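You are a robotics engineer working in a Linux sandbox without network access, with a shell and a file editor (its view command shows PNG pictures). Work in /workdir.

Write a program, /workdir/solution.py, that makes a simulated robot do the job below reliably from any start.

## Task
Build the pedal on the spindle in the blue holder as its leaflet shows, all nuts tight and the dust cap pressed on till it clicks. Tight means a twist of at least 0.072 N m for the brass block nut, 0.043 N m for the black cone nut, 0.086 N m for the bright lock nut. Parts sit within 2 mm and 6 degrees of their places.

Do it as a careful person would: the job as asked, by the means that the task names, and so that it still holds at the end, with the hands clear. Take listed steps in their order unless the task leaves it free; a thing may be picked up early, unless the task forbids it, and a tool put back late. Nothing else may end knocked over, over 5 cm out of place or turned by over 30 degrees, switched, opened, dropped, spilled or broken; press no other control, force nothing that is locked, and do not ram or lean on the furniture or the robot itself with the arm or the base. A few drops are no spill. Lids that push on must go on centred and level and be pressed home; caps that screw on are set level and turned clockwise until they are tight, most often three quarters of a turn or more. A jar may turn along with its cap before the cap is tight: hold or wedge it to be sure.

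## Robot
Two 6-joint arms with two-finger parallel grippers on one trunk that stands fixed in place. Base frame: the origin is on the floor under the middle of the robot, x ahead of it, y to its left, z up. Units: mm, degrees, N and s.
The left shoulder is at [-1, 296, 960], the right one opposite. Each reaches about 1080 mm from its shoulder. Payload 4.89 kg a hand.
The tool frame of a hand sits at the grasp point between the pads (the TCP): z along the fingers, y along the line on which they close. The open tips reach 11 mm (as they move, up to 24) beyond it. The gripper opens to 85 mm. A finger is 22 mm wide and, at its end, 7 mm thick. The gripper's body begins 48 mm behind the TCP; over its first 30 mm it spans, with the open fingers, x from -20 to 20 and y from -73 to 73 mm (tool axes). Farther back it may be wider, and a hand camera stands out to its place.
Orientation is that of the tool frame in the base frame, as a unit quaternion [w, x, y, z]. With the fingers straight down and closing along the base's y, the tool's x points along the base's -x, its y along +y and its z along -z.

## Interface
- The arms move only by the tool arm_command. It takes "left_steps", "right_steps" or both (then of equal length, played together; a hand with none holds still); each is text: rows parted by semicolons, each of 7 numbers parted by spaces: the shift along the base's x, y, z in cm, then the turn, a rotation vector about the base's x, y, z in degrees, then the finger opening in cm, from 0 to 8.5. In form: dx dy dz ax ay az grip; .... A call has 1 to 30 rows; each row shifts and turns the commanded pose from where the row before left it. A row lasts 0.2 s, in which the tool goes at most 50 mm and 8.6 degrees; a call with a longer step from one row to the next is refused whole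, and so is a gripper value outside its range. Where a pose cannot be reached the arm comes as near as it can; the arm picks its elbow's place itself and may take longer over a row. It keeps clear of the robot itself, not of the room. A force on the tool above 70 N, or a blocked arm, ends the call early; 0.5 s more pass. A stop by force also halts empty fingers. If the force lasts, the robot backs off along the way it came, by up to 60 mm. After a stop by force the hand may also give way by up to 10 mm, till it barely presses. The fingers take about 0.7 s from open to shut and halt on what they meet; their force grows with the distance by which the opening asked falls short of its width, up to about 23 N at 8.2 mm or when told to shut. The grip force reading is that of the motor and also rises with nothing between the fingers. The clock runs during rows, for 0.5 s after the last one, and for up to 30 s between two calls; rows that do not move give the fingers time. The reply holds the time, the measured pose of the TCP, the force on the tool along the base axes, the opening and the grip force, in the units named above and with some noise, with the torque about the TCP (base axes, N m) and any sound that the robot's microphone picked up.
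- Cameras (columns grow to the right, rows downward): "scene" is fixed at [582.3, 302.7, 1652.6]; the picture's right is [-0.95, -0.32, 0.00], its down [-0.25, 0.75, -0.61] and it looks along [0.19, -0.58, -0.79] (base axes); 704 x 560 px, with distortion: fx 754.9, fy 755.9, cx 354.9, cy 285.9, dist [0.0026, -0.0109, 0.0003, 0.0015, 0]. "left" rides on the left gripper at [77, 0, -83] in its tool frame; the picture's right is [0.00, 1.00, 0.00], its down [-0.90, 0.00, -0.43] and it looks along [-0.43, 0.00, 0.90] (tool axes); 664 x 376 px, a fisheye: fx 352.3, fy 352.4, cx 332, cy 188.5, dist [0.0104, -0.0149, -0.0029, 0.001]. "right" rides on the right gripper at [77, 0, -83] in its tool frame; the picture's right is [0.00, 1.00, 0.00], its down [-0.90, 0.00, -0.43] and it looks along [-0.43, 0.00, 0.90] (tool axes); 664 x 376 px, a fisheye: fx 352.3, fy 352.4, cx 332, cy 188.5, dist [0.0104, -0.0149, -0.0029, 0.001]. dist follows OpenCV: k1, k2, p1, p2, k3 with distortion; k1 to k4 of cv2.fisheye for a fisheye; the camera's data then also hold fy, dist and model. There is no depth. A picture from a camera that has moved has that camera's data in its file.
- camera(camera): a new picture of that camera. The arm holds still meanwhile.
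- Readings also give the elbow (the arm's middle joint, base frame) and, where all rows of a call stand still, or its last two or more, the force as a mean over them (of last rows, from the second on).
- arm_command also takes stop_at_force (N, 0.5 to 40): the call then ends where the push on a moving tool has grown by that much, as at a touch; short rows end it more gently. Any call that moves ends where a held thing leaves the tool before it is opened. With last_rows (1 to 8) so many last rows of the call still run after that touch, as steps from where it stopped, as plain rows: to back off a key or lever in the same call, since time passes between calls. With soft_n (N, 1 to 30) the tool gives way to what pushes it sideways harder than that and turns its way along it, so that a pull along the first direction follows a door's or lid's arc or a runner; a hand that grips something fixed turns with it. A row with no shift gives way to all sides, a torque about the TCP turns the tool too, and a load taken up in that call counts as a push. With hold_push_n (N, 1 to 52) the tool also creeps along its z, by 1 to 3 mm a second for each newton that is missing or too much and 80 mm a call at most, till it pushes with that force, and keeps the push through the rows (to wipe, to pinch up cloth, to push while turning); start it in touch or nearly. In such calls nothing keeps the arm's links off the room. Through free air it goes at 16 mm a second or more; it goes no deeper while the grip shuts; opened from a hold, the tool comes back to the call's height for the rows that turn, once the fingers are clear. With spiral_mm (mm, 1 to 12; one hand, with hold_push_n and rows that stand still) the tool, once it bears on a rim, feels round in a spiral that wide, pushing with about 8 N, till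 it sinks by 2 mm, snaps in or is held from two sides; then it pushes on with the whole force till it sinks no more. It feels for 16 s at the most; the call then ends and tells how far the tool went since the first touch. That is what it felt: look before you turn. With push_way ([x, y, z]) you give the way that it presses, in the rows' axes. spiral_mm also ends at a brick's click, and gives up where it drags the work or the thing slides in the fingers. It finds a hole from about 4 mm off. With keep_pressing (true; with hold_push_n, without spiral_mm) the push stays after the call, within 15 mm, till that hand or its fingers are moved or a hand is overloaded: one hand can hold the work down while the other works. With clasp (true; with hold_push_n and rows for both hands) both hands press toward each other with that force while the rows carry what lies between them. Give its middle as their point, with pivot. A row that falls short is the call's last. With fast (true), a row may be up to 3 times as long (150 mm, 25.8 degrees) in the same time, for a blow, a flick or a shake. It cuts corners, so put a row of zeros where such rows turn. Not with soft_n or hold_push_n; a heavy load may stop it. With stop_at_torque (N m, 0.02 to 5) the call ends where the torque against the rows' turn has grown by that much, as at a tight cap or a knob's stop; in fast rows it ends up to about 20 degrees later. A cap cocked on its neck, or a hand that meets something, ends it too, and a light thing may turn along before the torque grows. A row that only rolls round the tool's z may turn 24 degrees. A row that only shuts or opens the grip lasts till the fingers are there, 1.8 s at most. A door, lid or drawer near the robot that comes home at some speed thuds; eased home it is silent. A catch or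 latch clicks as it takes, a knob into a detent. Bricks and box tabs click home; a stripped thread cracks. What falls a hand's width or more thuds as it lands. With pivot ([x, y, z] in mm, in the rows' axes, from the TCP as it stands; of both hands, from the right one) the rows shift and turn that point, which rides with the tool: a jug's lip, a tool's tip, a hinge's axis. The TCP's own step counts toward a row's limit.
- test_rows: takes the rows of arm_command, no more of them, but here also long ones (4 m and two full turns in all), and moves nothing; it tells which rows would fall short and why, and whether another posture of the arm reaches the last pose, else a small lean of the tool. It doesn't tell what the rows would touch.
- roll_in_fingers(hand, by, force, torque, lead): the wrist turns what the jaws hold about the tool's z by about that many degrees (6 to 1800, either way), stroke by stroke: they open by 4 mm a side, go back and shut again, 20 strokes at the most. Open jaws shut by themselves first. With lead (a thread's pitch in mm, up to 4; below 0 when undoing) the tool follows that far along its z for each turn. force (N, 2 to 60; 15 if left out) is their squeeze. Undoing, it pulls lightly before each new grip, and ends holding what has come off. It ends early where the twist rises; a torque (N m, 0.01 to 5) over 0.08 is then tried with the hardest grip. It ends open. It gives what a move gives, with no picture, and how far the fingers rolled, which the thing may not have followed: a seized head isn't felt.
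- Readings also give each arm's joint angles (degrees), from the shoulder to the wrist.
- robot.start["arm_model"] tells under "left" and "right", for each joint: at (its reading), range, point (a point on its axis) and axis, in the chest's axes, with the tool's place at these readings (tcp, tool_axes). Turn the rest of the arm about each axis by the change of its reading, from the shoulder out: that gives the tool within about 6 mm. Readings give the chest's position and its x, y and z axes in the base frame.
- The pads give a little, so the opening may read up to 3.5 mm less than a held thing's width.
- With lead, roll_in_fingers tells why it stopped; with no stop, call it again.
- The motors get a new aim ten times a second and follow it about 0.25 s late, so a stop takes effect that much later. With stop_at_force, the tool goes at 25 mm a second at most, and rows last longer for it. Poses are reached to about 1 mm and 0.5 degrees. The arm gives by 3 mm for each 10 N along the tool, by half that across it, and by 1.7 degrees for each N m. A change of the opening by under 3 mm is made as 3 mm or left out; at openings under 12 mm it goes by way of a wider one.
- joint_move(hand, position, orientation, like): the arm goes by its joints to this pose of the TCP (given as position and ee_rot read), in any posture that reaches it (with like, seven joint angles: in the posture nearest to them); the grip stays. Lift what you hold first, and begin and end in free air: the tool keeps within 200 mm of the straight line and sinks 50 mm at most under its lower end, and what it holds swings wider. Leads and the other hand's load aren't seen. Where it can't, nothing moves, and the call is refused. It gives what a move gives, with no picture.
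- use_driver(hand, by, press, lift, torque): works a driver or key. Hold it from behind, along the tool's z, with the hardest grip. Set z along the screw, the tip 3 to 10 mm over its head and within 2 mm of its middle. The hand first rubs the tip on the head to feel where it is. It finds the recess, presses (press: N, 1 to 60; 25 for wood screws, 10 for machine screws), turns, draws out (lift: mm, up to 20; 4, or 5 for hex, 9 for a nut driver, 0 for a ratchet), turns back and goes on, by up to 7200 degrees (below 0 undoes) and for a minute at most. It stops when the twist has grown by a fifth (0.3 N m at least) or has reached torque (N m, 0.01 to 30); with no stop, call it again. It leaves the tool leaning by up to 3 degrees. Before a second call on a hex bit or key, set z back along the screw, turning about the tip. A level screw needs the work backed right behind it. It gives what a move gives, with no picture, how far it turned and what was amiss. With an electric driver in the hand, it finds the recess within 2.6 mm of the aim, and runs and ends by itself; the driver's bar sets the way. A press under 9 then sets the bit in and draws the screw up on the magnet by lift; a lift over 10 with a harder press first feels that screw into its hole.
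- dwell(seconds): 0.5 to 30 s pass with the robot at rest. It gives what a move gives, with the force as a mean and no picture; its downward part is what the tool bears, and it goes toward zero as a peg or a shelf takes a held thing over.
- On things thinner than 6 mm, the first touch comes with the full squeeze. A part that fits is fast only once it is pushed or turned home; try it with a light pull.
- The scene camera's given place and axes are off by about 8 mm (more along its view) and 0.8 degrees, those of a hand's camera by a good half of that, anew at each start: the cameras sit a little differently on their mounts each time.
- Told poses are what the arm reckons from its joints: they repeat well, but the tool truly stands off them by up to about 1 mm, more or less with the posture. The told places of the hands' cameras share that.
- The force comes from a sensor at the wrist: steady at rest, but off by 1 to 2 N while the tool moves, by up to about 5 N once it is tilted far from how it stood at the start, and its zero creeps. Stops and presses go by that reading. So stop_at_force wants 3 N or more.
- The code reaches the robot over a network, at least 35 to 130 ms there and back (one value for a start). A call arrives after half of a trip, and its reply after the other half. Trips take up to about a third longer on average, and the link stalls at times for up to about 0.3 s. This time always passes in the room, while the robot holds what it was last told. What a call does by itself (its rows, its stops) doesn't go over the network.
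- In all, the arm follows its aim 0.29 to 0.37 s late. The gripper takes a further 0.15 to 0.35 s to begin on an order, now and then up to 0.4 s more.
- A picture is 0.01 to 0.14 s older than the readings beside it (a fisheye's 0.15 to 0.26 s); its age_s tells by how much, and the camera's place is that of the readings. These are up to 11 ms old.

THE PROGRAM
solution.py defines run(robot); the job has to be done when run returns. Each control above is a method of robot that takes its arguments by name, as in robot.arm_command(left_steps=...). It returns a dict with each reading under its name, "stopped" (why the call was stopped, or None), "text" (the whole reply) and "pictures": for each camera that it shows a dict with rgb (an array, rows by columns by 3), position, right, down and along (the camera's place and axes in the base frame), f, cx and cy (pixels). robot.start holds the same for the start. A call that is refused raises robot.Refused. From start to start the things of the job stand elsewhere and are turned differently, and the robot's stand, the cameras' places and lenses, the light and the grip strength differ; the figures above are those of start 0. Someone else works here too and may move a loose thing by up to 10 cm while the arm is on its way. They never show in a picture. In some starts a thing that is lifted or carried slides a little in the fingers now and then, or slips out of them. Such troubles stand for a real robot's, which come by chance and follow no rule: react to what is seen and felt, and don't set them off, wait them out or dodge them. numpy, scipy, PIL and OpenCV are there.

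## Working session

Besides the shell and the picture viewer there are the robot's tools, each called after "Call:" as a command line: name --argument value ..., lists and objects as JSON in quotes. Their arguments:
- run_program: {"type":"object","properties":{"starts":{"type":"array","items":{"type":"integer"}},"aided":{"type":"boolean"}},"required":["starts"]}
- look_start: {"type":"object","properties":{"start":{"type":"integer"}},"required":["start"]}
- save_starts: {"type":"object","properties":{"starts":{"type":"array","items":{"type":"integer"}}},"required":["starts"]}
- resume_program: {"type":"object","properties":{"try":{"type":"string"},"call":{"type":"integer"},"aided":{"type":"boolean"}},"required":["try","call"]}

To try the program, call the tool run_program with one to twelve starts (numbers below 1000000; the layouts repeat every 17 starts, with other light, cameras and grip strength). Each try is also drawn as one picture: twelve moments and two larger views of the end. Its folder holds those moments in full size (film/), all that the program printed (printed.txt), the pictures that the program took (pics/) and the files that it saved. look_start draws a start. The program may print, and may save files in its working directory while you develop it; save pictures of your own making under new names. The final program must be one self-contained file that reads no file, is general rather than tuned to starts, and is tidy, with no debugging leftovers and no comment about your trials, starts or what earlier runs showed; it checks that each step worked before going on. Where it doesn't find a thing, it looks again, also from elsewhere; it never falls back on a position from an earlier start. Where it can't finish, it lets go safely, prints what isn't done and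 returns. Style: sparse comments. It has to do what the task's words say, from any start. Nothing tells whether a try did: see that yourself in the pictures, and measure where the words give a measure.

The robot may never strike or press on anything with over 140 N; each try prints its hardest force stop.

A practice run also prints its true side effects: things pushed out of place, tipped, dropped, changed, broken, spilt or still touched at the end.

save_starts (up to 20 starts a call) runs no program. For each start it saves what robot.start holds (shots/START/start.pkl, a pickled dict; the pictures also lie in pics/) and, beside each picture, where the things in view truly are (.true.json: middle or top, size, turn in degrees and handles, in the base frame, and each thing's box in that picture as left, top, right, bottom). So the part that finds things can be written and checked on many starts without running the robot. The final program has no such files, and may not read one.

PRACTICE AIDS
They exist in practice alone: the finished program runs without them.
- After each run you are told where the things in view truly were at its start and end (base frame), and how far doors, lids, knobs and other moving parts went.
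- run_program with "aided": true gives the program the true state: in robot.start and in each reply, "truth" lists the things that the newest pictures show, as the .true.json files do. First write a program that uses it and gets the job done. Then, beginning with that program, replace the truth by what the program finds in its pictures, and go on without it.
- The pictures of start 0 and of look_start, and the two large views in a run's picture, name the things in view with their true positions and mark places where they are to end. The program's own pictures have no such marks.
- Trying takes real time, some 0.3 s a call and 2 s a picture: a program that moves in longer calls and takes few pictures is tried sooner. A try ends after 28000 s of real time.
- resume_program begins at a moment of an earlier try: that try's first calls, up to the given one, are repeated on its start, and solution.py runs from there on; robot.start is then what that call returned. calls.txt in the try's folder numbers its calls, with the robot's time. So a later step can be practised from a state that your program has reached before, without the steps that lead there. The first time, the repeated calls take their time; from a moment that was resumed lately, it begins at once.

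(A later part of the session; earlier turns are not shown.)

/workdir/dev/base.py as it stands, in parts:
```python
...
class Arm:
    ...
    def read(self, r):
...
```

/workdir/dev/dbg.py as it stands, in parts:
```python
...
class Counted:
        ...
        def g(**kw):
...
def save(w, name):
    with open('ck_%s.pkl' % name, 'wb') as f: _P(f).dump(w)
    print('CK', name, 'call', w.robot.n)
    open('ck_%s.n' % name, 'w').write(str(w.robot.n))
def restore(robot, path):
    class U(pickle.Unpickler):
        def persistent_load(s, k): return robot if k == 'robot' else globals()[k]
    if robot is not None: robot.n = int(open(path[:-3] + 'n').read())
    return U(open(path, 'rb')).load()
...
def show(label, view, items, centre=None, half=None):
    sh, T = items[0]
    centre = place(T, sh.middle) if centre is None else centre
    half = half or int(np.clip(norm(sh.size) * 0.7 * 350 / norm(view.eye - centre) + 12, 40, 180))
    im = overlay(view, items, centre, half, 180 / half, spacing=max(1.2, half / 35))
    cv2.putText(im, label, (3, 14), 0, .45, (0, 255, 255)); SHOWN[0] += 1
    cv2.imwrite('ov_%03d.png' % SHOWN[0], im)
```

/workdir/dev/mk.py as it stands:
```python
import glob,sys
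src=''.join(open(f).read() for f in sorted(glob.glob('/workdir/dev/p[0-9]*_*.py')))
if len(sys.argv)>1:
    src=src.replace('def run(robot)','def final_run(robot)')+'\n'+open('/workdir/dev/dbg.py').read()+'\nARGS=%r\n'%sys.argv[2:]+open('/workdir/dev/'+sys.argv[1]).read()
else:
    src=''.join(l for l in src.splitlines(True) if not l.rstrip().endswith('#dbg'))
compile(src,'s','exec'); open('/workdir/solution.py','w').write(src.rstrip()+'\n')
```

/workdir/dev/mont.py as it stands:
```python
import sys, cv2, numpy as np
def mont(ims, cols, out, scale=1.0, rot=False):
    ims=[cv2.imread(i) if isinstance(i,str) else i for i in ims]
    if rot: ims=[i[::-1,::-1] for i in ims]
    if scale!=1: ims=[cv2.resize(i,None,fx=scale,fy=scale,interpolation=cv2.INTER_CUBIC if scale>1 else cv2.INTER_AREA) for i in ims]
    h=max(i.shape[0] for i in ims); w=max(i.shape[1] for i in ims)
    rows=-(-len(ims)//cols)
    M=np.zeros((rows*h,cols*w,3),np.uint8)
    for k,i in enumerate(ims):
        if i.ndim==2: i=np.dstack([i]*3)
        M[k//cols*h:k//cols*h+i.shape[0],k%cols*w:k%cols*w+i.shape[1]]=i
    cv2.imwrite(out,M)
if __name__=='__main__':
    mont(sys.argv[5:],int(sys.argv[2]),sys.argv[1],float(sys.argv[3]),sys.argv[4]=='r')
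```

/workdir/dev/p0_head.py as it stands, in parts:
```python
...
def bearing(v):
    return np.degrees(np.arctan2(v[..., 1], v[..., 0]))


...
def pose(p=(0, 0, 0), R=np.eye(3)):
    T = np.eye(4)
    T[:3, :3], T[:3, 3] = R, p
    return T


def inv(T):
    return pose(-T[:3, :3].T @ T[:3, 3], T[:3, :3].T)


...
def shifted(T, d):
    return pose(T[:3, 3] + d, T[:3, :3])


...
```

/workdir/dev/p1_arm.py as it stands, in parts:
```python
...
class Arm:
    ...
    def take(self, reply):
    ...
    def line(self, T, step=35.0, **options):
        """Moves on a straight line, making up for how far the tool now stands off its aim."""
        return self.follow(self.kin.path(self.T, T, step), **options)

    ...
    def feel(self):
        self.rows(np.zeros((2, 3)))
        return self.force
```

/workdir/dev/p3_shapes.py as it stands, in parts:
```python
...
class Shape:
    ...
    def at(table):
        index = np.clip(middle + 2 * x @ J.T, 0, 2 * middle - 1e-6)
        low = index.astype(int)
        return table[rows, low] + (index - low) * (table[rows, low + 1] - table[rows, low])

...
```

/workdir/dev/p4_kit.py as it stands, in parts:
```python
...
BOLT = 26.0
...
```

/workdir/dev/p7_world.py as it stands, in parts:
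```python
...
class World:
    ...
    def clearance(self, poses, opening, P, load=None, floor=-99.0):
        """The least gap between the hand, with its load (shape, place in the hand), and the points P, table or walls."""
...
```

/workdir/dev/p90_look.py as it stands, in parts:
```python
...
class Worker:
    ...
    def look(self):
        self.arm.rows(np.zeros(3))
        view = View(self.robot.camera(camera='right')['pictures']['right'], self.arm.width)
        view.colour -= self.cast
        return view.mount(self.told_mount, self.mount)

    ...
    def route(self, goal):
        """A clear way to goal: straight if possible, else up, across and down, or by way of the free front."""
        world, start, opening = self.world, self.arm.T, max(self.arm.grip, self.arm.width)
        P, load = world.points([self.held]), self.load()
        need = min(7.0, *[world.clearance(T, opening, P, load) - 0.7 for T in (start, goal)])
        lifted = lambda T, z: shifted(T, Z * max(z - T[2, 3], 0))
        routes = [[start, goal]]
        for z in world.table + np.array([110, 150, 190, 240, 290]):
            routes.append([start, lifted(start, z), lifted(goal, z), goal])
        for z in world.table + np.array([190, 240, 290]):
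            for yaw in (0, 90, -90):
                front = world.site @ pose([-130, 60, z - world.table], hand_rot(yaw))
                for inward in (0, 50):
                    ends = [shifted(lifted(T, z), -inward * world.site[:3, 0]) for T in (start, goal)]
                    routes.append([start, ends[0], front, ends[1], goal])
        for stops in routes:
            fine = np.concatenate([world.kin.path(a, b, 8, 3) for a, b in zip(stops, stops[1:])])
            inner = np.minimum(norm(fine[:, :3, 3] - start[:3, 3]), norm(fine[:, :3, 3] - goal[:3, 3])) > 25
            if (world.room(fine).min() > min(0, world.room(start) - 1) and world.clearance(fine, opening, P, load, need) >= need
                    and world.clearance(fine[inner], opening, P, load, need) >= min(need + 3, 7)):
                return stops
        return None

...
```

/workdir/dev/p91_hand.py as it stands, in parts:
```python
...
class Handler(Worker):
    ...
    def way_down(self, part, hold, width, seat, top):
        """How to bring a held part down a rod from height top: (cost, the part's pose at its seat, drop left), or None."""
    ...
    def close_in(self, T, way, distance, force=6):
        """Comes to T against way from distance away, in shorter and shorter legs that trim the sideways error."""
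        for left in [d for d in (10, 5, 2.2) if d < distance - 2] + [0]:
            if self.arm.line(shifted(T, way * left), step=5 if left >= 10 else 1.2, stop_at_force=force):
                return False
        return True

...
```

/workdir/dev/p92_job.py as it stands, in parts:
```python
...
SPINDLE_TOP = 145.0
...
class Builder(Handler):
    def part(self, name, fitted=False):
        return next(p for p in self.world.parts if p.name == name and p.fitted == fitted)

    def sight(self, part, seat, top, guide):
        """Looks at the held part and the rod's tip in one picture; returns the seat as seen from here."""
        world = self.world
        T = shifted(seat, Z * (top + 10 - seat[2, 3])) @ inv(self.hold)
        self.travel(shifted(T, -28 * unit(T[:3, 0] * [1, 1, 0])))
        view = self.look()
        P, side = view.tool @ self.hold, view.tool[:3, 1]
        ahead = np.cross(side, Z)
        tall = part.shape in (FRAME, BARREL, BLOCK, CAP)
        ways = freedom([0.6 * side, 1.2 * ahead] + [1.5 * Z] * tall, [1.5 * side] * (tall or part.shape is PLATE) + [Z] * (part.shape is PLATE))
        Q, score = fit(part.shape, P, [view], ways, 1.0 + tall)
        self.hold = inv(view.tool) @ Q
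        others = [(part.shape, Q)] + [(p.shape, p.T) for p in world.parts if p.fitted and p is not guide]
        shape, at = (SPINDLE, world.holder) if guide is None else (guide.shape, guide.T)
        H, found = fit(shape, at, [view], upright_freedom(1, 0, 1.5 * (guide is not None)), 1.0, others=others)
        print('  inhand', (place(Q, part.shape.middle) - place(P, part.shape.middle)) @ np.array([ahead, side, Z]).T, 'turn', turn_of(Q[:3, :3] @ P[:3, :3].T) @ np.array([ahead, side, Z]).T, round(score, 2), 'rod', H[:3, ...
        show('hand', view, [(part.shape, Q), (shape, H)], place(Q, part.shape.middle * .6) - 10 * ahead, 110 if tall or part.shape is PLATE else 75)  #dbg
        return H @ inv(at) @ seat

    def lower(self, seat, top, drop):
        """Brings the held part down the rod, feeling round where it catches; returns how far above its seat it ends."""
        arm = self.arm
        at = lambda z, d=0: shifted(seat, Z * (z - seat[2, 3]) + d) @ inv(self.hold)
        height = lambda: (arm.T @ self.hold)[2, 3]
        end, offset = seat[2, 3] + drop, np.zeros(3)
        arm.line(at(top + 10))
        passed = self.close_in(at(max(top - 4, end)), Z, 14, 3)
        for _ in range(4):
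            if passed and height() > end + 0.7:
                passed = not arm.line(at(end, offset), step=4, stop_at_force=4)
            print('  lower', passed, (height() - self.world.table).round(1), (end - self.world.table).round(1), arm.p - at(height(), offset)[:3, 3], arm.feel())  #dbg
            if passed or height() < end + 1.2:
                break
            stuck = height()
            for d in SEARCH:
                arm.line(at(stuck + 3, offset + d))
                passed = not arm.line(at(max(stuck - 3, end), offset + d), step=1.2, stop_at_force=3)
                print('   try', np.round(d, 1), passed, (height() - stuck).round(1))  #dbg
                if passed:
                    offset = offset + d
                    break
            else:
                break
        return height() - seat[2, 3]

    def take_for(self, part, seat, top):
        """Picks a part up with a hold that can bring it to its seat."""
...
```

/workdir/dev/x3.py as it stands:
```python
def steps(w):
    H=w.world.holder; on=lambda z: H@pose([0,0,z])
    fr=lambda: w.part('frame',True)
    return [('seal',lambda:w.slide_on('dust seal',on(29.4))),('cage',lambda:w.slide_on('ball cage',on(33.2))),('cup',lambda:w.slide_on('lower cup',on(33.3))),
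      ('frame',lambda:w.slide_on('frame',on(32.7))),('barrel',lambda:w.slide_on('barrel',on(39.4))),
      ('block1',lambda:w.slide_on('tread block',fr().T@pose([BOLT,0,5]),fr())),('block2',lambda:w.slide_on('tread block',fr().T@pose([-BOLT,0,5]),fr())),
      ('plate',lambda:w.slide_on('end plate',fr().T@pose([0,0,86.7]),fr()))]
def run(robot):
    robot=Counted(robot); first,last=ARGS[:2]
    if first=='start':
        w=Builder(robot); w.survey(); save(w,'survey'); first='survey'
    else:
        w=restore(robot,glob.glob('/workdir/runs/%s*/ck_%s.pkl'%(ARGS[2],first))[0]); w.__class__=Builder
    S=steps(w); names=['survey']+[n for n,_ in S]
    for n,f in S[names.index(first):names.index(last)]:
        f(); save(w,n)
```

Call:
resume_program --try "015_start0" --call 242

```text
start 0: the program ran to its end; ended at 685 s after 201 calls; force stops 0; side effects: none; picture: runs/016_start0/film.png
truly, at the start (base frame, mm): dust seal middle [774.0, -515.0, 759.0], turned -77.0 degrees; ball cage middle [760.0, -451.0, 759.0], turned -77.0 degrees; ball cage middle [867.0, -360.0, 759.0], turned -77.0 degrees; pedal cup middle [836.0, -500.0, 762.0], turned -77.0 degrees; pedal cup middle [821.0, -437.0, 758.0], turned -77.0 degrees; pedal cage frame middle [932.0, -219.0, 790.0], turned -145.0 degrees; chrome barrel middle [769.0, -149.0, 792.0], turned -94.0 degrees; tread block middle [992.0, -8.0, 781.0], turned -93.0 degrees; tread block middle [989.0, -118.0, 762.0], turned -5.0 degrees; outer end plate middle [846.0, -57.0, 759.0], turned -94.0 degrees; spindle washer middle [896.0, -486.0, 758.0], turned -77.0 degrees; brass block nut middle [724.0, -18.0, 761.0], turned -94.0 degrees; brass block nut middle [719.0, -78.0, 761.0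], turned -94.0 degrees; black cone nut middle [881.0, -423.0, 761.0], turned -77.0 degrees; bright lock nut middle [957.0, -462.0, 760.0], turned -77.0 degrees; black dust cap middle [717.0, -261.0, 752.0], turned -77.0 degrees
truly, at the end (base frame, mm): ball cage middle [867.0, -360.0, 759.0], turned -77.0 degrees; pedal cup middle [826.0, -265.0, 779.0], turned -73.0 degrees; pedal cup middle [821.0, -437.0, 758.0], turned -77.0 degrees; pedal cage frame middle [826.0, -265.0, 823.0], turned 90.0 degrees; chrome barrel middle [826.0, -265.0, 820.0], turned -91.0 degrees; tread block middle [826.0, -239.0, 820.0], turned 89.0 degrees; tread block middle [910.0, -243.0, 751.0], turned 13.0 degrees; outer end plate middle [824.0, -242.0, 862.0], turned 34.0 degrees; spindle washer middle [896.0, -486.0, 758.0], turned -77.0 degrees; brass block nut middle [724.0, -18.0, 761.0], turned -94.0 degrees; brass block nut middle [719.0, -78.0, 761.0], turned -94.0 degrees; black cone nut middle [881.0, -423.0, 761.0], turned -77.0 degrees; bright lock nut middle [957.0, -462.0, 760.0], turned -77.0 degrees; black dust cap middle [717.0, -261.0, 752.0], turned -77.0 degrees; block board middle [819.0, -90.0, 754.0], turned -94.0 degrees; bearing board middle [852.0, -430.0, 750.0], turned -77.0 degrees
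block [-0.69  1.45  0.36] [0.18 0.15 0.64] 0.53
tread block plan (0.1, 0, (0.0, 34.6, array([0., 0., 1.])), 0.0, 0.0)
  pre tread block [-0.61 -0.14  0.  ] 0.64 pitch 0 yaw 91.0 34.6 [0. 0. 1.]
  at [-0.32 -0.08 -0.15]
  width 24.5 24.6 [-0.78  0.16  0.77]
  lifted 24.5 [-0.1  0.  -0.8]
  inhand [ 1.02  0.76 -1.07] turn [ 0.    0.66 -0.  ] 0.59 rod [ 0.33 -0.24  0.  ] 0.1 0.66
  lower False 132.7 38.7 [-0.2  -0.12 -0.  ] [-0.4   0.09  0.47]
   try [0.8 0.  0. ] False 0.1
   try [0.4 0.7 0. ] False 0.2
   try [-0.4  0.7  0. ] False 0.2
   try [-0.8  0.   0. ] False 0.2
   try [-0.4 -0.7  0. ] False -0.1
   try [ 0.4 -0.7  0. ] False 0.3
   try [1.6 0.  0. ] False 0.1
   try [1.3 0.9 0. ] False 0.4
   try [0.5 1.5 0. ] False 0.3
   try [-0.5  1.5  0. ] False 0.3
   try [-1.3  0.9  0. ] False 0.1
   try [-1.6  0.   0. ] False 0.2
   try [-1.3 -0.9  0. ] False -0.1
   try [-0.5 -1.5  0. ] False 0.1
   try [ 0.5 -1.5  0. ] False -0.0
   try [ 1.3 -0.9  0. ] False -0.2
  seat 93.8 [-0.39 -0.83  1.11] 2.8 0.16
CK block1 call 341
  inspect tread block [-0.32 -0.11  0.85] [0.16 0.01 0.27] 0.55
tread block plan (19.5, 45, (0.0, 31.6, array([0., 0., 1.])), 14.1, 52.5)
 stand -45 [ 0.    8.96 78.52] 31.6 [0. 0. 1.] [ 634.62 -264.11  739.66]
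  pre tread block [ 0.73 -0.25  0.  ] 0.47 pitch -45 yaw 177.0 31.6 [0. 0. 1.]
  at [-0.85  0.27  0.01]
  width 21.6 21.6 [-0.88  0.2  -0.58]
  lifted 21.6 [-0.8  0.2 -1.6]
  inhand [ 0.58  0.66 -3.54] [-0.01 -0.75  0.  ] 0.41
  set True [-0.39  0.38 -2.27] [ 0.84 -0.43  0.5 ]
  inspect tread block [-0.6  -0.61  0.51] [-0.21  0.09 -0.55] 0.53
tread block plan (0.1, 0, (0.0, 34.6, array([0., 0., 1.])), 0.0, 0.0)
  pre tread block [-0.41 -0.32  0.  ] 0.63 pitch 0 yaw 89.0 34.6 [0. 0. 1.]
  at [ 0.54 -0.49 -0.8 ]
  width 24.5 24.6 [-0.44 -0.04  0.12]
  lifted 24.5 [-0.2  0.2 -0.8]
  inhand [ 1.52  0.51 -2.08] turn [-0.    0.62  0.  ] 0.63 rod [ 0.1  -0.02  0.  ] 0.3 0.64
  lower True 39.7 38.7 [ 0.34  0.06 -0.  ] [-0.66  0.26 -0.21]
  seat 0.9 [-0.08 -0.52  0.11] 0.3 0.49
CK block2 call 409
end plate plan (1.5, -30, (0.0, 37.8, array([0., 0., 1.])), 0.0, 0.0)
  pre end plate [-1.47  0.06  0.  ] 0.78 pitch -30 yaw -94.0 37.8 [0. 0. 1.]
  at [ 0.28 -0.14  0.43]
  width 28.1 27.8 [0.14 0.68 0.19]
  lifted 28.1 [-0.2  1.2 -0.3]
  inhand [4.58 0.71 0.01] turn [-0.   -1.2   0.95] 0.32 rod [-0.41 -1.15  0.  ] -1.6 0.47
  lower True 120.2 120.4 [-0.58 -0.44  0.  ] [-0.72 -0.47 -0.2 ]
  seat -0.3 [-0.93 -0.93 -1.9 ] 0.3 0.21
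CK plate call 443
```

```bash
cd /workdir; mkdir -p pics; ls runs/016_start0; python dev/mont.py pics/m.png 4 1 n runs/016_start0/ov_00[1-8].png; head -20 runs/016_start0/printed.txt
```

```text
calls.txt
ck_block1.n
ck_block1.pkl
ck_block2.n
ck_block2.pkl
ck_plate.n
ck_plate.pkl
film
film.png
log.txt
ov_001.png
ov_002.png
ov_003.png
ov_004.png
ov_005.png
ov_006.png
ov_007.png
ov_008.png
ov_009.png
ov_010.png
ov_011.png
ov_012.png
ov_013.png
ov_014.png
ov_015.png
ov_016.png
ov_017.png
ov_018.png
ov_019.png
ov_020.png
ov_021.png
ov_022.png
ov_023.png
ov_024.png
ov_025.png
ov_026.png
ov_027.png
pics
printed.txt
solution.py
  inspect tread block [-0.22  0.29  0.37] [ 0.01  0.25 -0.12] 0.47
tread block plan None
 stand 60 [11.67 -0.   64.29] 34.6 [0. 0. 1.] [ 634.62 -264.11  739.66]
  pre tread block [ 0.79 -0.42  0.  ] 0.58 pitch 60 yaw 175.0 34.6 [0. 0. 1.]
  at [ 0.66 -0.1   0.41]
  width 24.5 24.6 [-0.46  0.33 -0.25]
  lifted 24.5 [-0.3  0.1 -1.2]
  inhand [ 0.92 -1.3  -0.03] [-1.95  0.01  0.02] 0.53
  set True [-0.11  0.06  0.34] [-0.64 -1.74 -0.61]
  inspect tread block [-0.69  1.45  0.36] [0.18 0.15 0.64] 0.53
tread block plan (0.1, 0, (0.0, 34.6, array([0., 0., 1.])), 0.0, 0.0)
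  pre tread block [-0.61 -0.14  0.  ] 0.64 pitch 0 yaw 91.0 34.6 [0. 0. 1.]
  at [-0.32 -0.08 -0.15]
  width 24.5 24.6 [-0.78  0.16  0.77]
  lifted 24.5 [-0.1  0.  -0.8]
  inhand [ 1.02  0.76 -1.07] turn [ 0.    0.66 -0.  ] 0.59 rod [ 0.33 -0.24  0.  ] 0.1 0.66
  lower False 132.7 38.7 [-0.2  -0.12 -0.  ] [-0.4   0.09  0.47]
   try [0.8 0.  0. ] False 0.1
   try [0.4 0.7 0. ] False 0.2
   try [-0.4  0.7  0. ] False 0.2
```

View /workdir/pics/m.png

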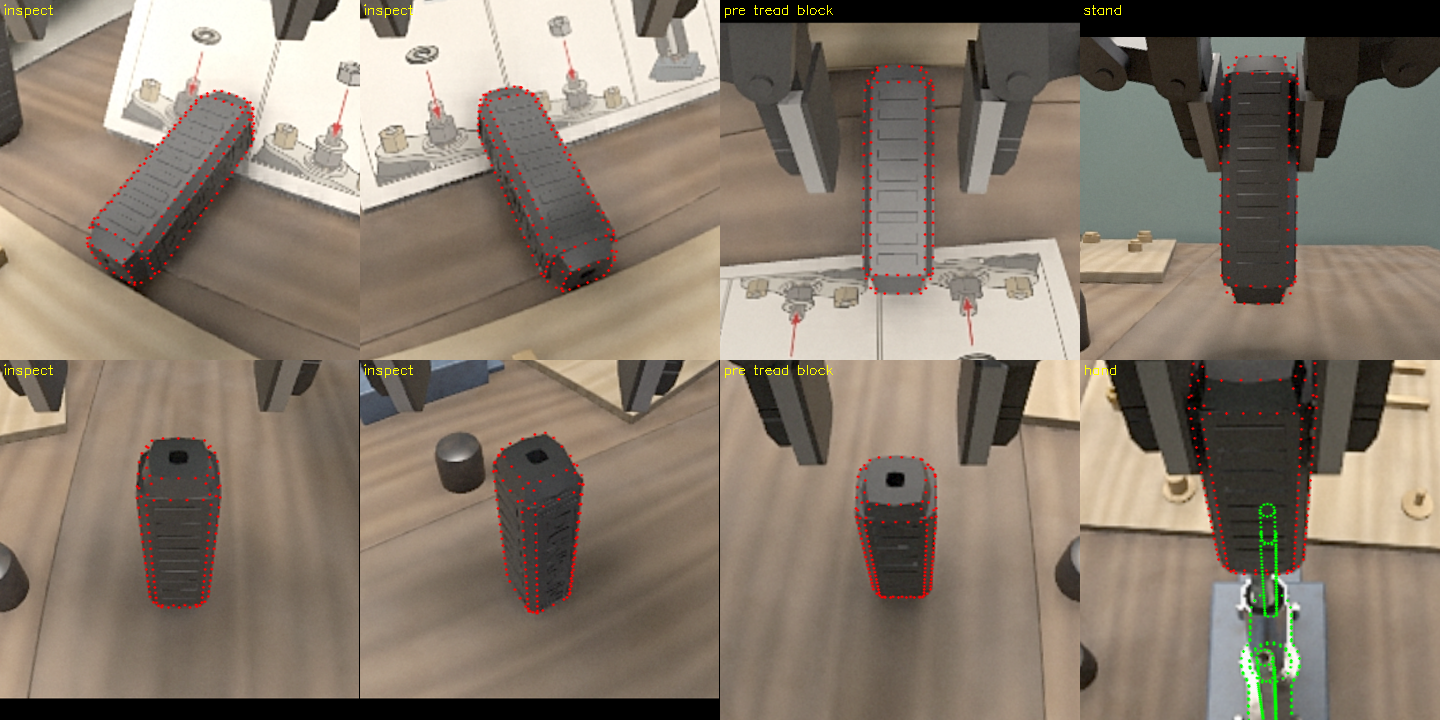

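```bash
cd /workdir; python dev/mont.py pics/m.png 4 1 n runs/016_start0/ov_009.png runs/016_start0/ov_01[01].png runs/016_start0/ov_019.png runs/016_start0/ov_02[0-7].png; grep -n "" runs/016_start0/log.txt | sed -n 48,66p | cut -c1-330
```

```text
48:298 463.2 arm_command {'right_steps': '2 rows 0.0000 0.0000 0.0000 0.0000 0.0000 0.0000 1.5600; '} -> p [826.4, -292.1, 950.9] w 24.5 F [-0.4, 0.09, 0.47] M [-0.05, -0.09, -0.02] | None | {}
49:299 464.1 arm_command {'right_steps': '1 rows 0.0903 0.0220 0.3000 0.0756 -0.2329 0.1140 1.5600'} -> p [827.3, -292.1, 954.0] w 24.5 F [-0.5, 0.0, 0.0] M [-0.02, -0.07, -0.02] | None | {}
50:300 465.9 arm_command {'right_steps': '6 rows 0.0001 0.0037 -0.1017 -0.0143 0.0424 0.0060 1.5600', 'stop_at_force': 3} -> p [827.5, -292.2, 951.0] w 24.5 F [-0.5, 0.3, 0.5] M [-0.08, -0.07, -0.02] | stopped in row 6 (right hand): the force on the tool changed by as much as was asked; the commanded pose now lies on the row's l
51:301 466.9 arm_command {'right_steps': '1 rows -0.0597 0.1013 0.2900 -0.0856 0.2542 0.0359 1.5600'} -> p [827.3, -291.1, 953.6] w 24.5 F [-0.4, 0.3, -0.6] M [-0.05, -0.07, -0.02] | None | {}
52:302 468.6 arm_command {'right_steps': '5 rows -0.0079 -0.0017 -0.1140 0.0151 -0.0466 0.0228 1.56', 'stop_at_force': 3} -> p [826.5, -291.2, 951.1] w 24.5 F [-0.6, 0.0, 0.7] M [-0.03, -0.09, -0.02] | stopped in row 5 (right hand): the force on the tool changed by as much as was asked; the commanded pose now lies on the row's l
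53:303 469.5 arm_command {'right_steps': '1 rows -0.0397 0.0013 0.2800 0.0756 -0.2329 0.1140 1.5600'} -> p [826.6, -291.4, 954.1] w 24.5 F [-0.4, -0.1, -0.4] M [0.0, -0.07, -0.04] | None | {}
54:304 471.4 arm_command {'right_steps': '6 rows -0.0083 0.0035 -0.1033 -0.0139 0.0428 -0.0615 1.56', 'stop_at_force': 3} -> p [825.7, -291.0, 951.1] w 24.5 F [-0.2, -0.1, 0.5] M [-0.03, -0.07, -0.03] | stopped in row 6 (right hand): the force on the tool changed by as much as was asked; the commanded pose now lies on the row's 
55:305 472.4 arm_command {'right_steps': '1 rows 0.0003 -0.0880 0.2800 0.2383 0.0906 0.1163 1.5600'} -> p [825.9, -292.3, 954.1] w 24.5 F [-0.5, 0.5, -0.2] M [-0.06, -0.07, -0.03] | None | {}
56:306 474.2 arm_command {'right_steps': '6 rows -0.0033 0.0070 -0.1033 -0.0278 -0.0252 0.0190 1.56', 'stop_at_force': 3} -> p [826.0, -291.3, 951.1] w 24.5 F [-0.4, 0.3, 0.7] M [-0.07, -0.06, -0.01] | stopped in row 6 (right hand): the force on the tool changed by as much as was asked; the commanded pose now lies on the row's l
57:307 475.2 arm_command {'right_steps': '1 rows 0.0103 -0.1273 0.2800 -0.1672 -0.1513 0.1140 1.560'} -> p [826.3, -292.6, 954.1] w 24.5 F [-0.4, 0.2, -0.4] M [-0.04, -0.05, -0.01] | None | {}
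58:308 477.1 arm_command {'right_steps': '6 rows -0.0033 0.0005 -0.1033 0.0399 0.0155 -0.0616 1.560', 'stop_at_force': 3} -> p [825.7, -293.0, 950.8] w 24.5 F [-0.3, 0.1, 0.6] M [-0.04, -0.05, -0.02] | stopped in row 6 (right hand): the force on the tool changed by as much as was asked; the commanded pose now lies on the row's l
59:309 478.1 arm_command {'right_steps': '1 rows 0.1203 0.0427 0.3100 0.2383 0.0906 0.1163 1.5600'} -> p [826.8, -292.6, 953.6] w 24.5 F [-0.5, 0.1, -0.6] M [-0.05, -0.07, -0.01] | None | {}
60:310 479.9 arm_command {'right_steps': '5 rows 0.0021 0.0005 -0.1140 -0.0334 -0.0303 0.0228 1.560', 'stop_at_force': 3} -> p [827.2, -292.8, 951.2] w 24.5 F [-0.6, 0.1, 0.3] M [-0.05, -0.09, -0.02] | stopped in row 5 (right hand): the force on the tool changed by as much as was asked; the commanded pose now lies on the row's l
61:311 480.8 arm_command {'right_steps': '1 rows 0.0903 0.0920 0.2700 -0.1672 -0.1513 0.1140 1.5600'} -> p [827.6, -291.7, 953.7] w 24.5 F [-0.8, 0.1, -0.5] M [-0.01, -0.12, -0.04] | None | {}
62:312 482.5 arm_command {'right_steps': '5 rows 0.0101 -0.0036 -0.1160 0.0157 0.0836 -0.0574 1.560', 'stop_at_force': 3} -> p [828.1, -291.6, 951.0] w 24.5 F [-0.7, -0.1, -0.4] M [0.0, -0.08, -0.04] | stopped in row 5 (right hand): the force on the tool changed by as much as was asked; the commanded pose now lies on the row's l
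63:313 483.4 arm_command {'right_steps': '1 rows -0.0302 0.0661 0.2900 0.1588 0.4987 -0.2862 1.5600'} -> p [828.0, -290.7, 954.0] w 24.5 F [-0.4, -0.1, -0.7] M [0.0, -0.06, -0.03] | None | {}
64:314 485.2 arm_command {'right_steps': '6 rows -0.0034 -0.0040 -0.1017 -0.0415 -0.0388 0.0324 1.5', 'stop_at_force': 3} -> p [827.5, -291.0, 951.3] w 24.5 F [-0.6, 0.4, 0.4] M [-0.07, -0.08, -0.03] | stopped in row 6 (right hand): the force on the tool changed by as much as was asked; the commanded pose now lies on the row's l
65:315 486.1 arm_command {'right_steps': '1 rows -0.0502 0.0642 0.2600 -0.1680 -0.1518 0.1953 1.560'} -> p [827.4, -290.2, 953.8] w 24.5 F [-0.7, 0.0, -0.8] M [-0.02, -0.09, -0.03] | None | {}
66:316 487.8 arm_command {'right_steps': '5 rows -0.0080 -0.0032 -0.1180 0.0477 -0.0138 -0.0579 1.5', 'stop_at_force': 3} -> p [827.2, -290.6, 951.2] w 24.5 F [-0.5, -0.1, 0.5] M [-0.01, -0.07, -0.03] | stopped in row 5 (right hand): the force on the tool changed by as much as was asked; the commanded pose now lies on the row's 
```

View /workdir/pics/m.png

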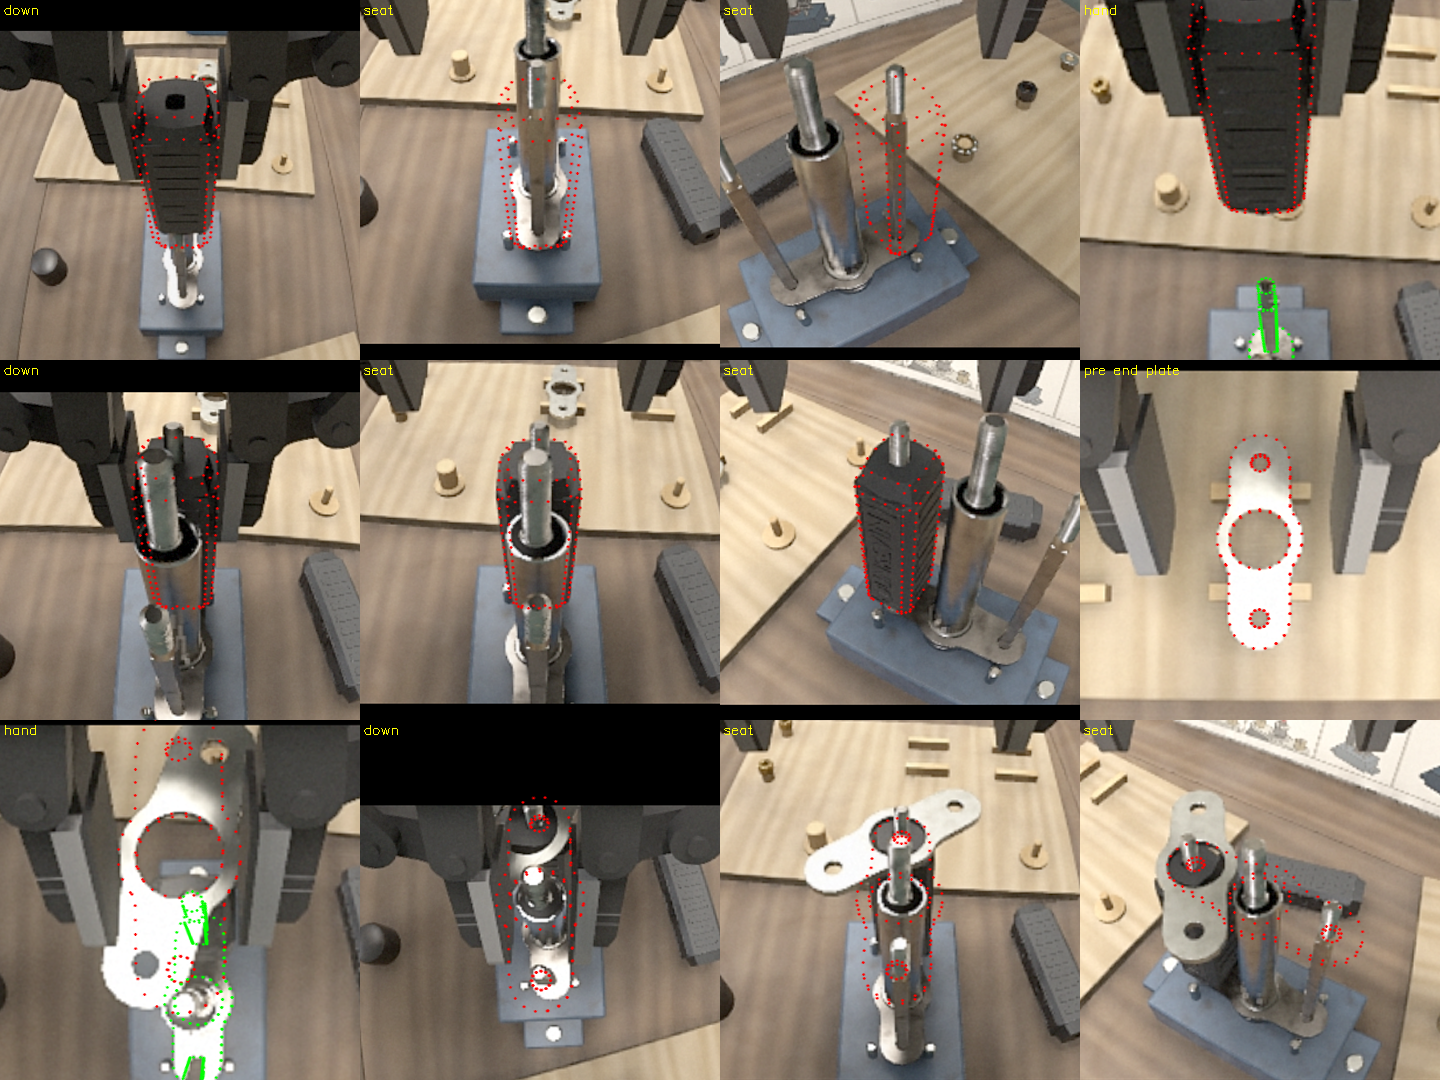

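```bash
cd /workdir; sed -n 38,48p runs/016_start0/log.txt | cut -c1-420; head -c 900 shots/0/pics/000_scene.true.json; echo; ls runs/016_start0/pics | grep png | tr '\n' ' '; grep camera runs/016_start0/calls.txt | awk '$1>242{printf "%s ",$1}'
```

```text
287 447.0 arm_command {'right_steps': '1 rows 0.0000 0.0000 0.0000 0.0000 0.0000 0.0000 1.5600'} -> p [633.1, -263.0, 817.5] w 24.5 F [-0.7, 0.11, 0.62] M [-0.02, -0.07, -0.01] | None | {}
288 448.2 arm_command {'right_steps': '2 rows 0.0000 0.0000 0.0000 0.0000 0.0000 0.0000 1.5600; '} -> p [633.1, -263.0, 817.5] w 24.5 F [-0.78, 0.16, 0.77] M [0.0, -0.07, -0.01] | None | {}
289 449.7 arm_command {'right_steps': '4 rows 0.0000 0.0000 0.3000 0.0000 0.0000 0.0000 1.5600; '} -> p [633.3, -263.0, 829.2] w 24.5 F [-0.1, 0.0, -0.8] M [-0.01, -0.01, -0.05] | None | {}
290 451.1 arm_command {'right_steps': '3 rows 0.0000 0.0000 1.6000 0.0000 0.0000 0.0000 1.5600; '} -> p [633.5, -262.8, 877.6] w 24.5 F [-0.4, 0.2, -0.5] M [-0.05, -0.06, -0.04] | None | {}
291 455.4 arm_command {'right_steps': '16 rows -0.0081 0.0228 2.0664 0.0338 0.0632 0.0407 1.5600;'} -> p [825.3, -261.0, 963.1] w 24.5 F [0.6, -0.2, 3.4] M [-0.03, -0.07, 0.01] | None | {}
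292 456.3 arm_command {'right_steps': '1 rows 0.0000 0.0000 0.0000 0.0000 0.0000 0.0000 1.5600'} -> p [825.3, -261.0, 963.1] w 24.5 F [0.63, -0.54, 3.3] M [-0.04, -0.12, -0.01] | None | {}
294 457.5 arm_command {'right_steps': '1 rows 0.1203 -3.0880 -0.1652 0.2384 -0.0687 -0.2896 1.56'} -> p [826.0, -291.8, 959.5] w 24.5 F [-0.3, 0.3, -0.6] M [-0.07, -0.05, -0.03] | None | {}
295 458.5 arm_command {'right_steps': '1 rows 0.0503 -0.0080 -0.2052 0.2374 -0.0718 0.1966 1.560', 'stop_at_force': 3} -> p [827.0, -291.9, 957.3] w 24.5 F [-0.7, 0.3, -0.2] M [-0.07, -0.09, -0.02] | None | {}
296 460.2 arm_command {'right_steps': '5 rows -0.0099 0.0004 -0.0970 -0.0497 -0.0458 -0.0583 1.5', 'stop_at_force': 3} -> p [826.4, -292.1, 952.7] w 24.5 F [-0.4, 0.4, -0.4] M [-0.07, -0.07, -0.03] | None | {}
297 462.0 arm_command {'right_steps': '3 rows 0.0034 0.0073 -0.1017 -0.0284 0.0844 0.0389 1.5600', 'stop_at_force': 3} -> p [826.3, -292.0, 950.9] w 24.5 F [-0.3, -0.1, 1.1] M [-0.06, -0.09, -0.02] | stopped in row 3 (right hand): the force on the tool changed by as much as was asked; the commanded pose now lies on the row's line, as far along as the tool got | {'stopped in row 3 (right hand)': "the force on the tool
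298 463.2 arm_command {'right_steps': '2 rows 0.0000 0.0000 0.0000 0.0000 0.0000 0.0000 1.5600; '} -> p [826.4, -292.1, 950.9] w 24.5 F [-0.4, 0.09, 0.47] M [-0.05, -0.09, -0.02] | None | {}
{"time_s": 0.0, "things": [{"name": "dust seal", "centre": [774.0, -515.0, 759.0], "size": [22.0, 21.0, 4.0], "yaw": -77.0, "tilt": 0, "foot_top_z": [757.0, 761.0], "box": [411, 205, 424, 216]}, {"name": "ball cage", "centre": [760.0, -451.0, 759.0], "size": [17.0, 17.0, 4.0], "yaw": -77.0, "tilt": 0, "foot_top_z": [757.0, 761.0], "box": [410, 236, 420, 245]}, {"name": "ball cage", "centre": [867.0, -360.0, 759.0], "size": [17.0, 17.0, 4.0], "yaw": -77.0, "tilt": 0, "foot_top_z": [757.0, 761.0], "box": [325, 262, 335, 271]}, {"name": "pedal cup", "centre": [836.0, -500.0, 762.0], "size": [22.0, 21.0, 11.0], "yaw": -77.0, "tilt": 0, "foot_top_z": [757.0, 768.0], "box": [371, 201, 385, 213]}, {"name": "pedal cup", "centre": [821.0, -437.0, 758.0], "size": [22.0, 21.0, 11.0], "yaw": -77.0, "tilt": 180, "foot_top_z": [753.0, 764.0], "box": [367, 230, 382, 243]}, {"name": "pedal cage frame", 
279_right.png 283_right.png 287_right.png 292_right.png 305_right.png 315_right.png 318_right.png 322_right.png 334_right.png 375_right.png 381_right.png 385_right.png 389_right.png 392_right.png 396_right.png 409_right.png 418_right.png 422_right.png 426_right.png 437_right.png 447_right.png 453_right.png 456_right.png 460_right.png 473_right.png 482_right.png 489_right.png 492_right.png 246 249 254 266 275 278 282 293 332 338 341 345 348 352 364 373 376 380 391 400 406 409 413 425 434 440 443 
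```

View /workdir/runs/016_start0/film.png

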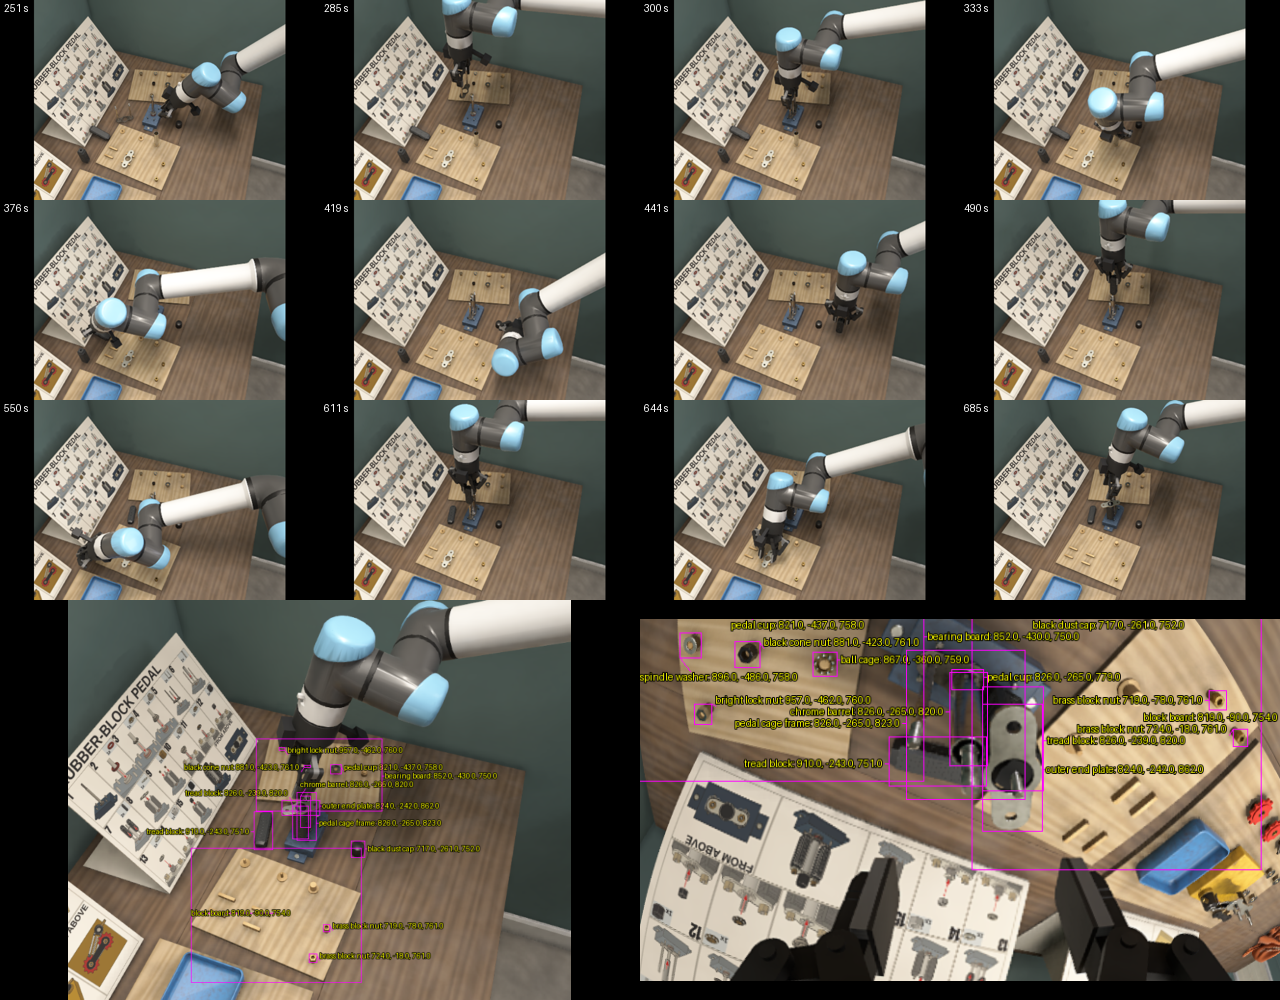

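```bash
cd /workdir/dev; python - <<'E'
import re
s=open('p92_job.py').read()
s=s.replace("T = shifted(seat, Z * (top + 10 - seat[2, 3])) @ inv(self.hold)\n        self.travel","T = shifted(seat, Z * (world.table + SPINDLE_TOP + 10 - seat[2, 3])) @ inv(self.hold)\n        self.travel")
s=s.replace("        arm.line(at(top + 10))\n","        arm.line(at(self.world.table + SPINDLE_TOP + 10))\n        arm.line(at(top + 10), step=4, stop_at_force=4)\n")
open('p92_job.py','w').write(s)
s=open('p90_look.py').read()
s=s.replace("        lifted = lambda T, z:","        if world.clearance(goal, opening, P, load) < 1:\n            return None\n        lifted = lambda T, z:")
open('p90_look.py','w').write(s)
E
python mk.py x3.py barrel plate 015_start0
```

```text
(no output)
```

Call:
resume_program --try "015_start0" --call 242

```text
start 0: the program ran to its end; ended at 651 s after 174 calls; force stops 0; side effects: none; picture: runs/017_start0/film.png
truly, at the start (base frame, mm): dust seal middle [774.0, -515.0, 759.0], turned -77.0 degrees; ball cage middle [760.0, -451.0, 759.0], turned -77.0 degrees; ball cage middle [867.0, -360.0, 759.0], turned -77.0 degrees; pedal cup middle [836.0, -500.0, 762.0], turned -77.0 degrees; pedal cup middle [821.0, -437.0, 758.0], turned -77.0 degrees; pedal cage frame middle [932.0, -219.0, 790.0], turned -145.0 degrees; chrome barrel middle [769.0, -149.0, 792.0], turned -94.0 degrees; tread block middle [992.0, -8.0, 781.0], turned -93.0 degrees; tread block middle [989.0, -118.0, 762.0], turned -5.0 degrees; outer end plate middle [846.0, -57.0, 759.0], turned -94.0 degrees; spindle washer middle [896.0, -486.0, 758.0], turned -77.0 degrees; brass block nut middle [724.0, -18.0, 761.0], turned -94.0 degrees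; brass block nut middle [719.0, -78.0, 761.0], turned -94.0 degrees; black cone nut middle [881.0, -423.0, 761.0], turned -77.0 degrees; bright lock nut middle [957.0, -462.0, 760.0], turned -77.0 degrees; black dust cap middle [717.0, -261.0, 752.0], turned -77.0 degrees
truly, at the end (base frame, mm): ball cage middle [867.0, -360.0, 759.0], turned -77.0 degrees; pedal cup middle [826.0, -265.0, 779.0], turned -73.0 degrees; pedal cup middle [821.0, -437.0, 758.0], turned -77.0 degrees; pedal cage frame middle [826.0, -265.0, 823.0], turned 89.0 degrees; chrome barrel middle [826.0, -264.0, 820.0], turned -90.0 degrees; tread block middle [826.0, -239.0, 820.0], turned 89.0 degrees; tread block middle [826.0, -291.0, 820.0], turned -91.0 degrees; outer end plate middle [827.0, -264.0, 862.0], turned 89.0 degrees; spindle washer middle [896.0, -486.0, 758.0], turned -77.0 degrees; brass block nut middle [724.0, -18.0, 761.0], turned -94.0 degrees; brass block nut middle [719.0, -78.0, 761.0], turned -94.0 degrees; black cone nut middle [881.0, -423.0, 761.0], turned -77.0 degrees; bright lock nut middle [957.0, -462.0, 760.0], turned -77.0 degrees; black dust cap middle [717.0, -261.0, 752.0], turned -77.0 degrees; block board middle [819.0, -90.0, 754.0], turned -94.0 degrees; bearing board middle [852.0, -430.0, 750.0], turned -77.0 degrees
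  inspect tread block [-0.14  0.31  0.5 ] [ 0.05  0.38 -0.04] 0.48
tread block plan None
 stand 60 [11.67 -0.   64.29] 34.6 [0. 0. 1.] [ 634.62 -264.11  739.66]
  pre tread block [ 0.51 -0.39  0.  ] 0.58 pitch 60 yaw 175.0 34.6 [0. 0. 1.]
  at [ 0.13 -0.38 -0.27]
  width 24.5 24.6 [-0.43  0.13 -0.3 ]
  lifted 24.5 [-0.3  0.2 -1.5]
  inhand [ 0.89 -1.38 -0.12] [-1.59 -0.01  0.02] 0.51
  set True [-0.02  0.5   0.32] [-0.33 -1.54 -0.65]
  inspect tread block [-0.77  2.13  0.45] [0.16 0.2  0.67] 0.51
tread block plan (0.1, 0, (0.0, 34.6, array([0., 0., 1.])), 0.0, 0.0)
  pre tread block [-0.54 -0.81  0.  ] 0.64 pitch 0 yaw 91.0 34.6 [0. 0. 1.]
  at [ 0.07 -0.11 -0.54]
  width 24.5 24.6 [-0.51 -0.11  0.31]
  lifted 24.5 [-0.5  0.6 -0.7]
  inhand [ 1.78  0.24 -1.55] turn [-0.   0.9 -0. ] 0.58 rod [-0.1   0.18  0.  ] 0.4 0.67
  lower True 39.6 38.7 [-0.03 -0.2   0.  ] [-0.61  0.41 -0.25]
  seat 0.8 [-0.02 -0.09  0.44] -1.3 0.48
CK block1 call 312
  inspect tread block [0.02 0.08 0.59] [ 0.07  0.2  -0.21] 0.54
tread block plan (19.5, 45, (0.0, 31.6, array([0., 0., 1.])), 14.1, 52.5)
 stand -45 [ 0.    8.96 78.52] 31.6 [0. 0. 1.] [ 634.62 -264.11  739.66]
  pre tread block [ 0.37 -0.37  0.  ] 0.36 pitch -45 yaw 177.0 31.6 [0. 0. 1.]
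  at [ 0.16 -0.21  0.14]
  width 21.6 21.6 [-0.82  0.31 -0.65]
  lifted 21.6 [-0.3  0.4 -1.7]
  inhand [ 2.29  0.61 -0.08] [ 0.   -1.66 -0.  ] 0.43
  set True [ 0.39 -0.38  0.93] [ 0.53 -0.6   0.78]
  inspect tread block [-2.53 -0.67  0.38] [-0.13  0.09 -0.69] 0.55
tread block plan (0.1, 0, (0.0, 34.6, array([0., 0., 1.])), 0.0, 0.0)
  pre tread block [-0.28 -0.22  0.  ] 0.62 pitch 0 yaw 90.0 34.6 [0. 0. 1.]
  at [-0.27  0.42  0.63]
  width 24.5 24.6 [-0.4  -0.1   0.41]
  lifted 24.5 [-0.3  0.2 -0.5]
  inhand [ 1.39  0.64 -1.43] turn [-0.    0.41 -0.  ] 0.59 rod [-0.64 -0.12  0.  ] -0.6 0.69
  lower True 37.7 38.7 [-0.07  0.37  0.  ] [-0.45  0.39 -0.03]
  seat -1.0 [ 0.34 -0.27 -0.09] 0.3 0.5
CK block2 call 381
end plate plan (1.5, -30, (0.0, 37.8, array([0., 0., 1.])), 0.0, 0.0)
  pre end plate [-1.7  -0.07  0.  ] 0.76 pitch -30 yaw -94.0 37.8 [0. 0. 1.]
  at [ 0.03 -0.5   0.23]
  width 28.1 27.8 [0.16 0.93 0.28]
  lifted 28.1 [ 0.5  0.8 -0.6]
  inhand [-0.11  0.71  0.01] turn [-0.    0.23  0.02] 0.65 rod [-0.01 -0.8   0.  ] -1.0 0.41
  lower True 120.9 120.4 [ 0.1   0.56 -0.01] [-0.67 -0.43  0.21]
  seat 0.5 [0.27 1.02 0.67] 0.3 0.64
CK plate call 416
```

```bash
cd /workdir/dev; cat > x4.py <<'E'
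def run(robot):
    robot=Counted(robot)
    w=restore(robot,glob.glob('/workdir/runs/017*/ck_plate.pkl')[0]); w.__class__=Builder
    arm=w.arm; world=w.world
    fr=w.part('frame',True); part=w.part('brass nut')
    seat=fr.T@pose([BOLT,0,89.5]); top=fr.T[2,3]+99.5
    allg=grasps
    globals()['grasps']=lambda sh:[g for g in allg(sh) if g.pitch==0]
    grasp=w.take_for(part,seat,top)
    _,seat,drop=w.way_down(part,w.hold,grasp.width,seat,top)
    seat=w.sight(part,seat,top,fr)
    at=lambda z,d=0: shifted(seat,Z*(z-seat[2,3])+d)@inv(w.hold)
    h=lambda: round((arm.T@w.hold)[2,3]-world.table,1)
    arm.line(at(top+23)); arm.line(at(top+10))
    ok=w.close_in(at(top-4),Z,14,3)
    print('down',ok,h(),top-world.table,arm.p-at(top)[:3,3],arm.feel())
    show('down',w.look(),[(part.shape,arm.T@w.hold)])
    w.seat=seat; w.nut=part
    save(w,'nut')
    for k in range(3):
        r=robot.roll_in_fingers(hand='right',by=360,force=15,torque=0.1,lead=1.0)
        arm.take(r); arm.aim=arm.T; arm.grip=arm.width
        print(r['text'][:1500] if k==0 else {a:b for a,b in r.items() if not a.startswith(('left','right','chest')) and a not in('text','pictures')}, h(), bearing(-arm.T[:3,0]),arm.width)
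        show('roll',w.look(),[(part.shape,arm.T@w.hold)])
E
python mk.py x4.py; cat ../runs/017_start0/ck_plate.n; tail -1 ../runs/017_start0/calls.txt
```

```text
416416 650.4 s camera
```

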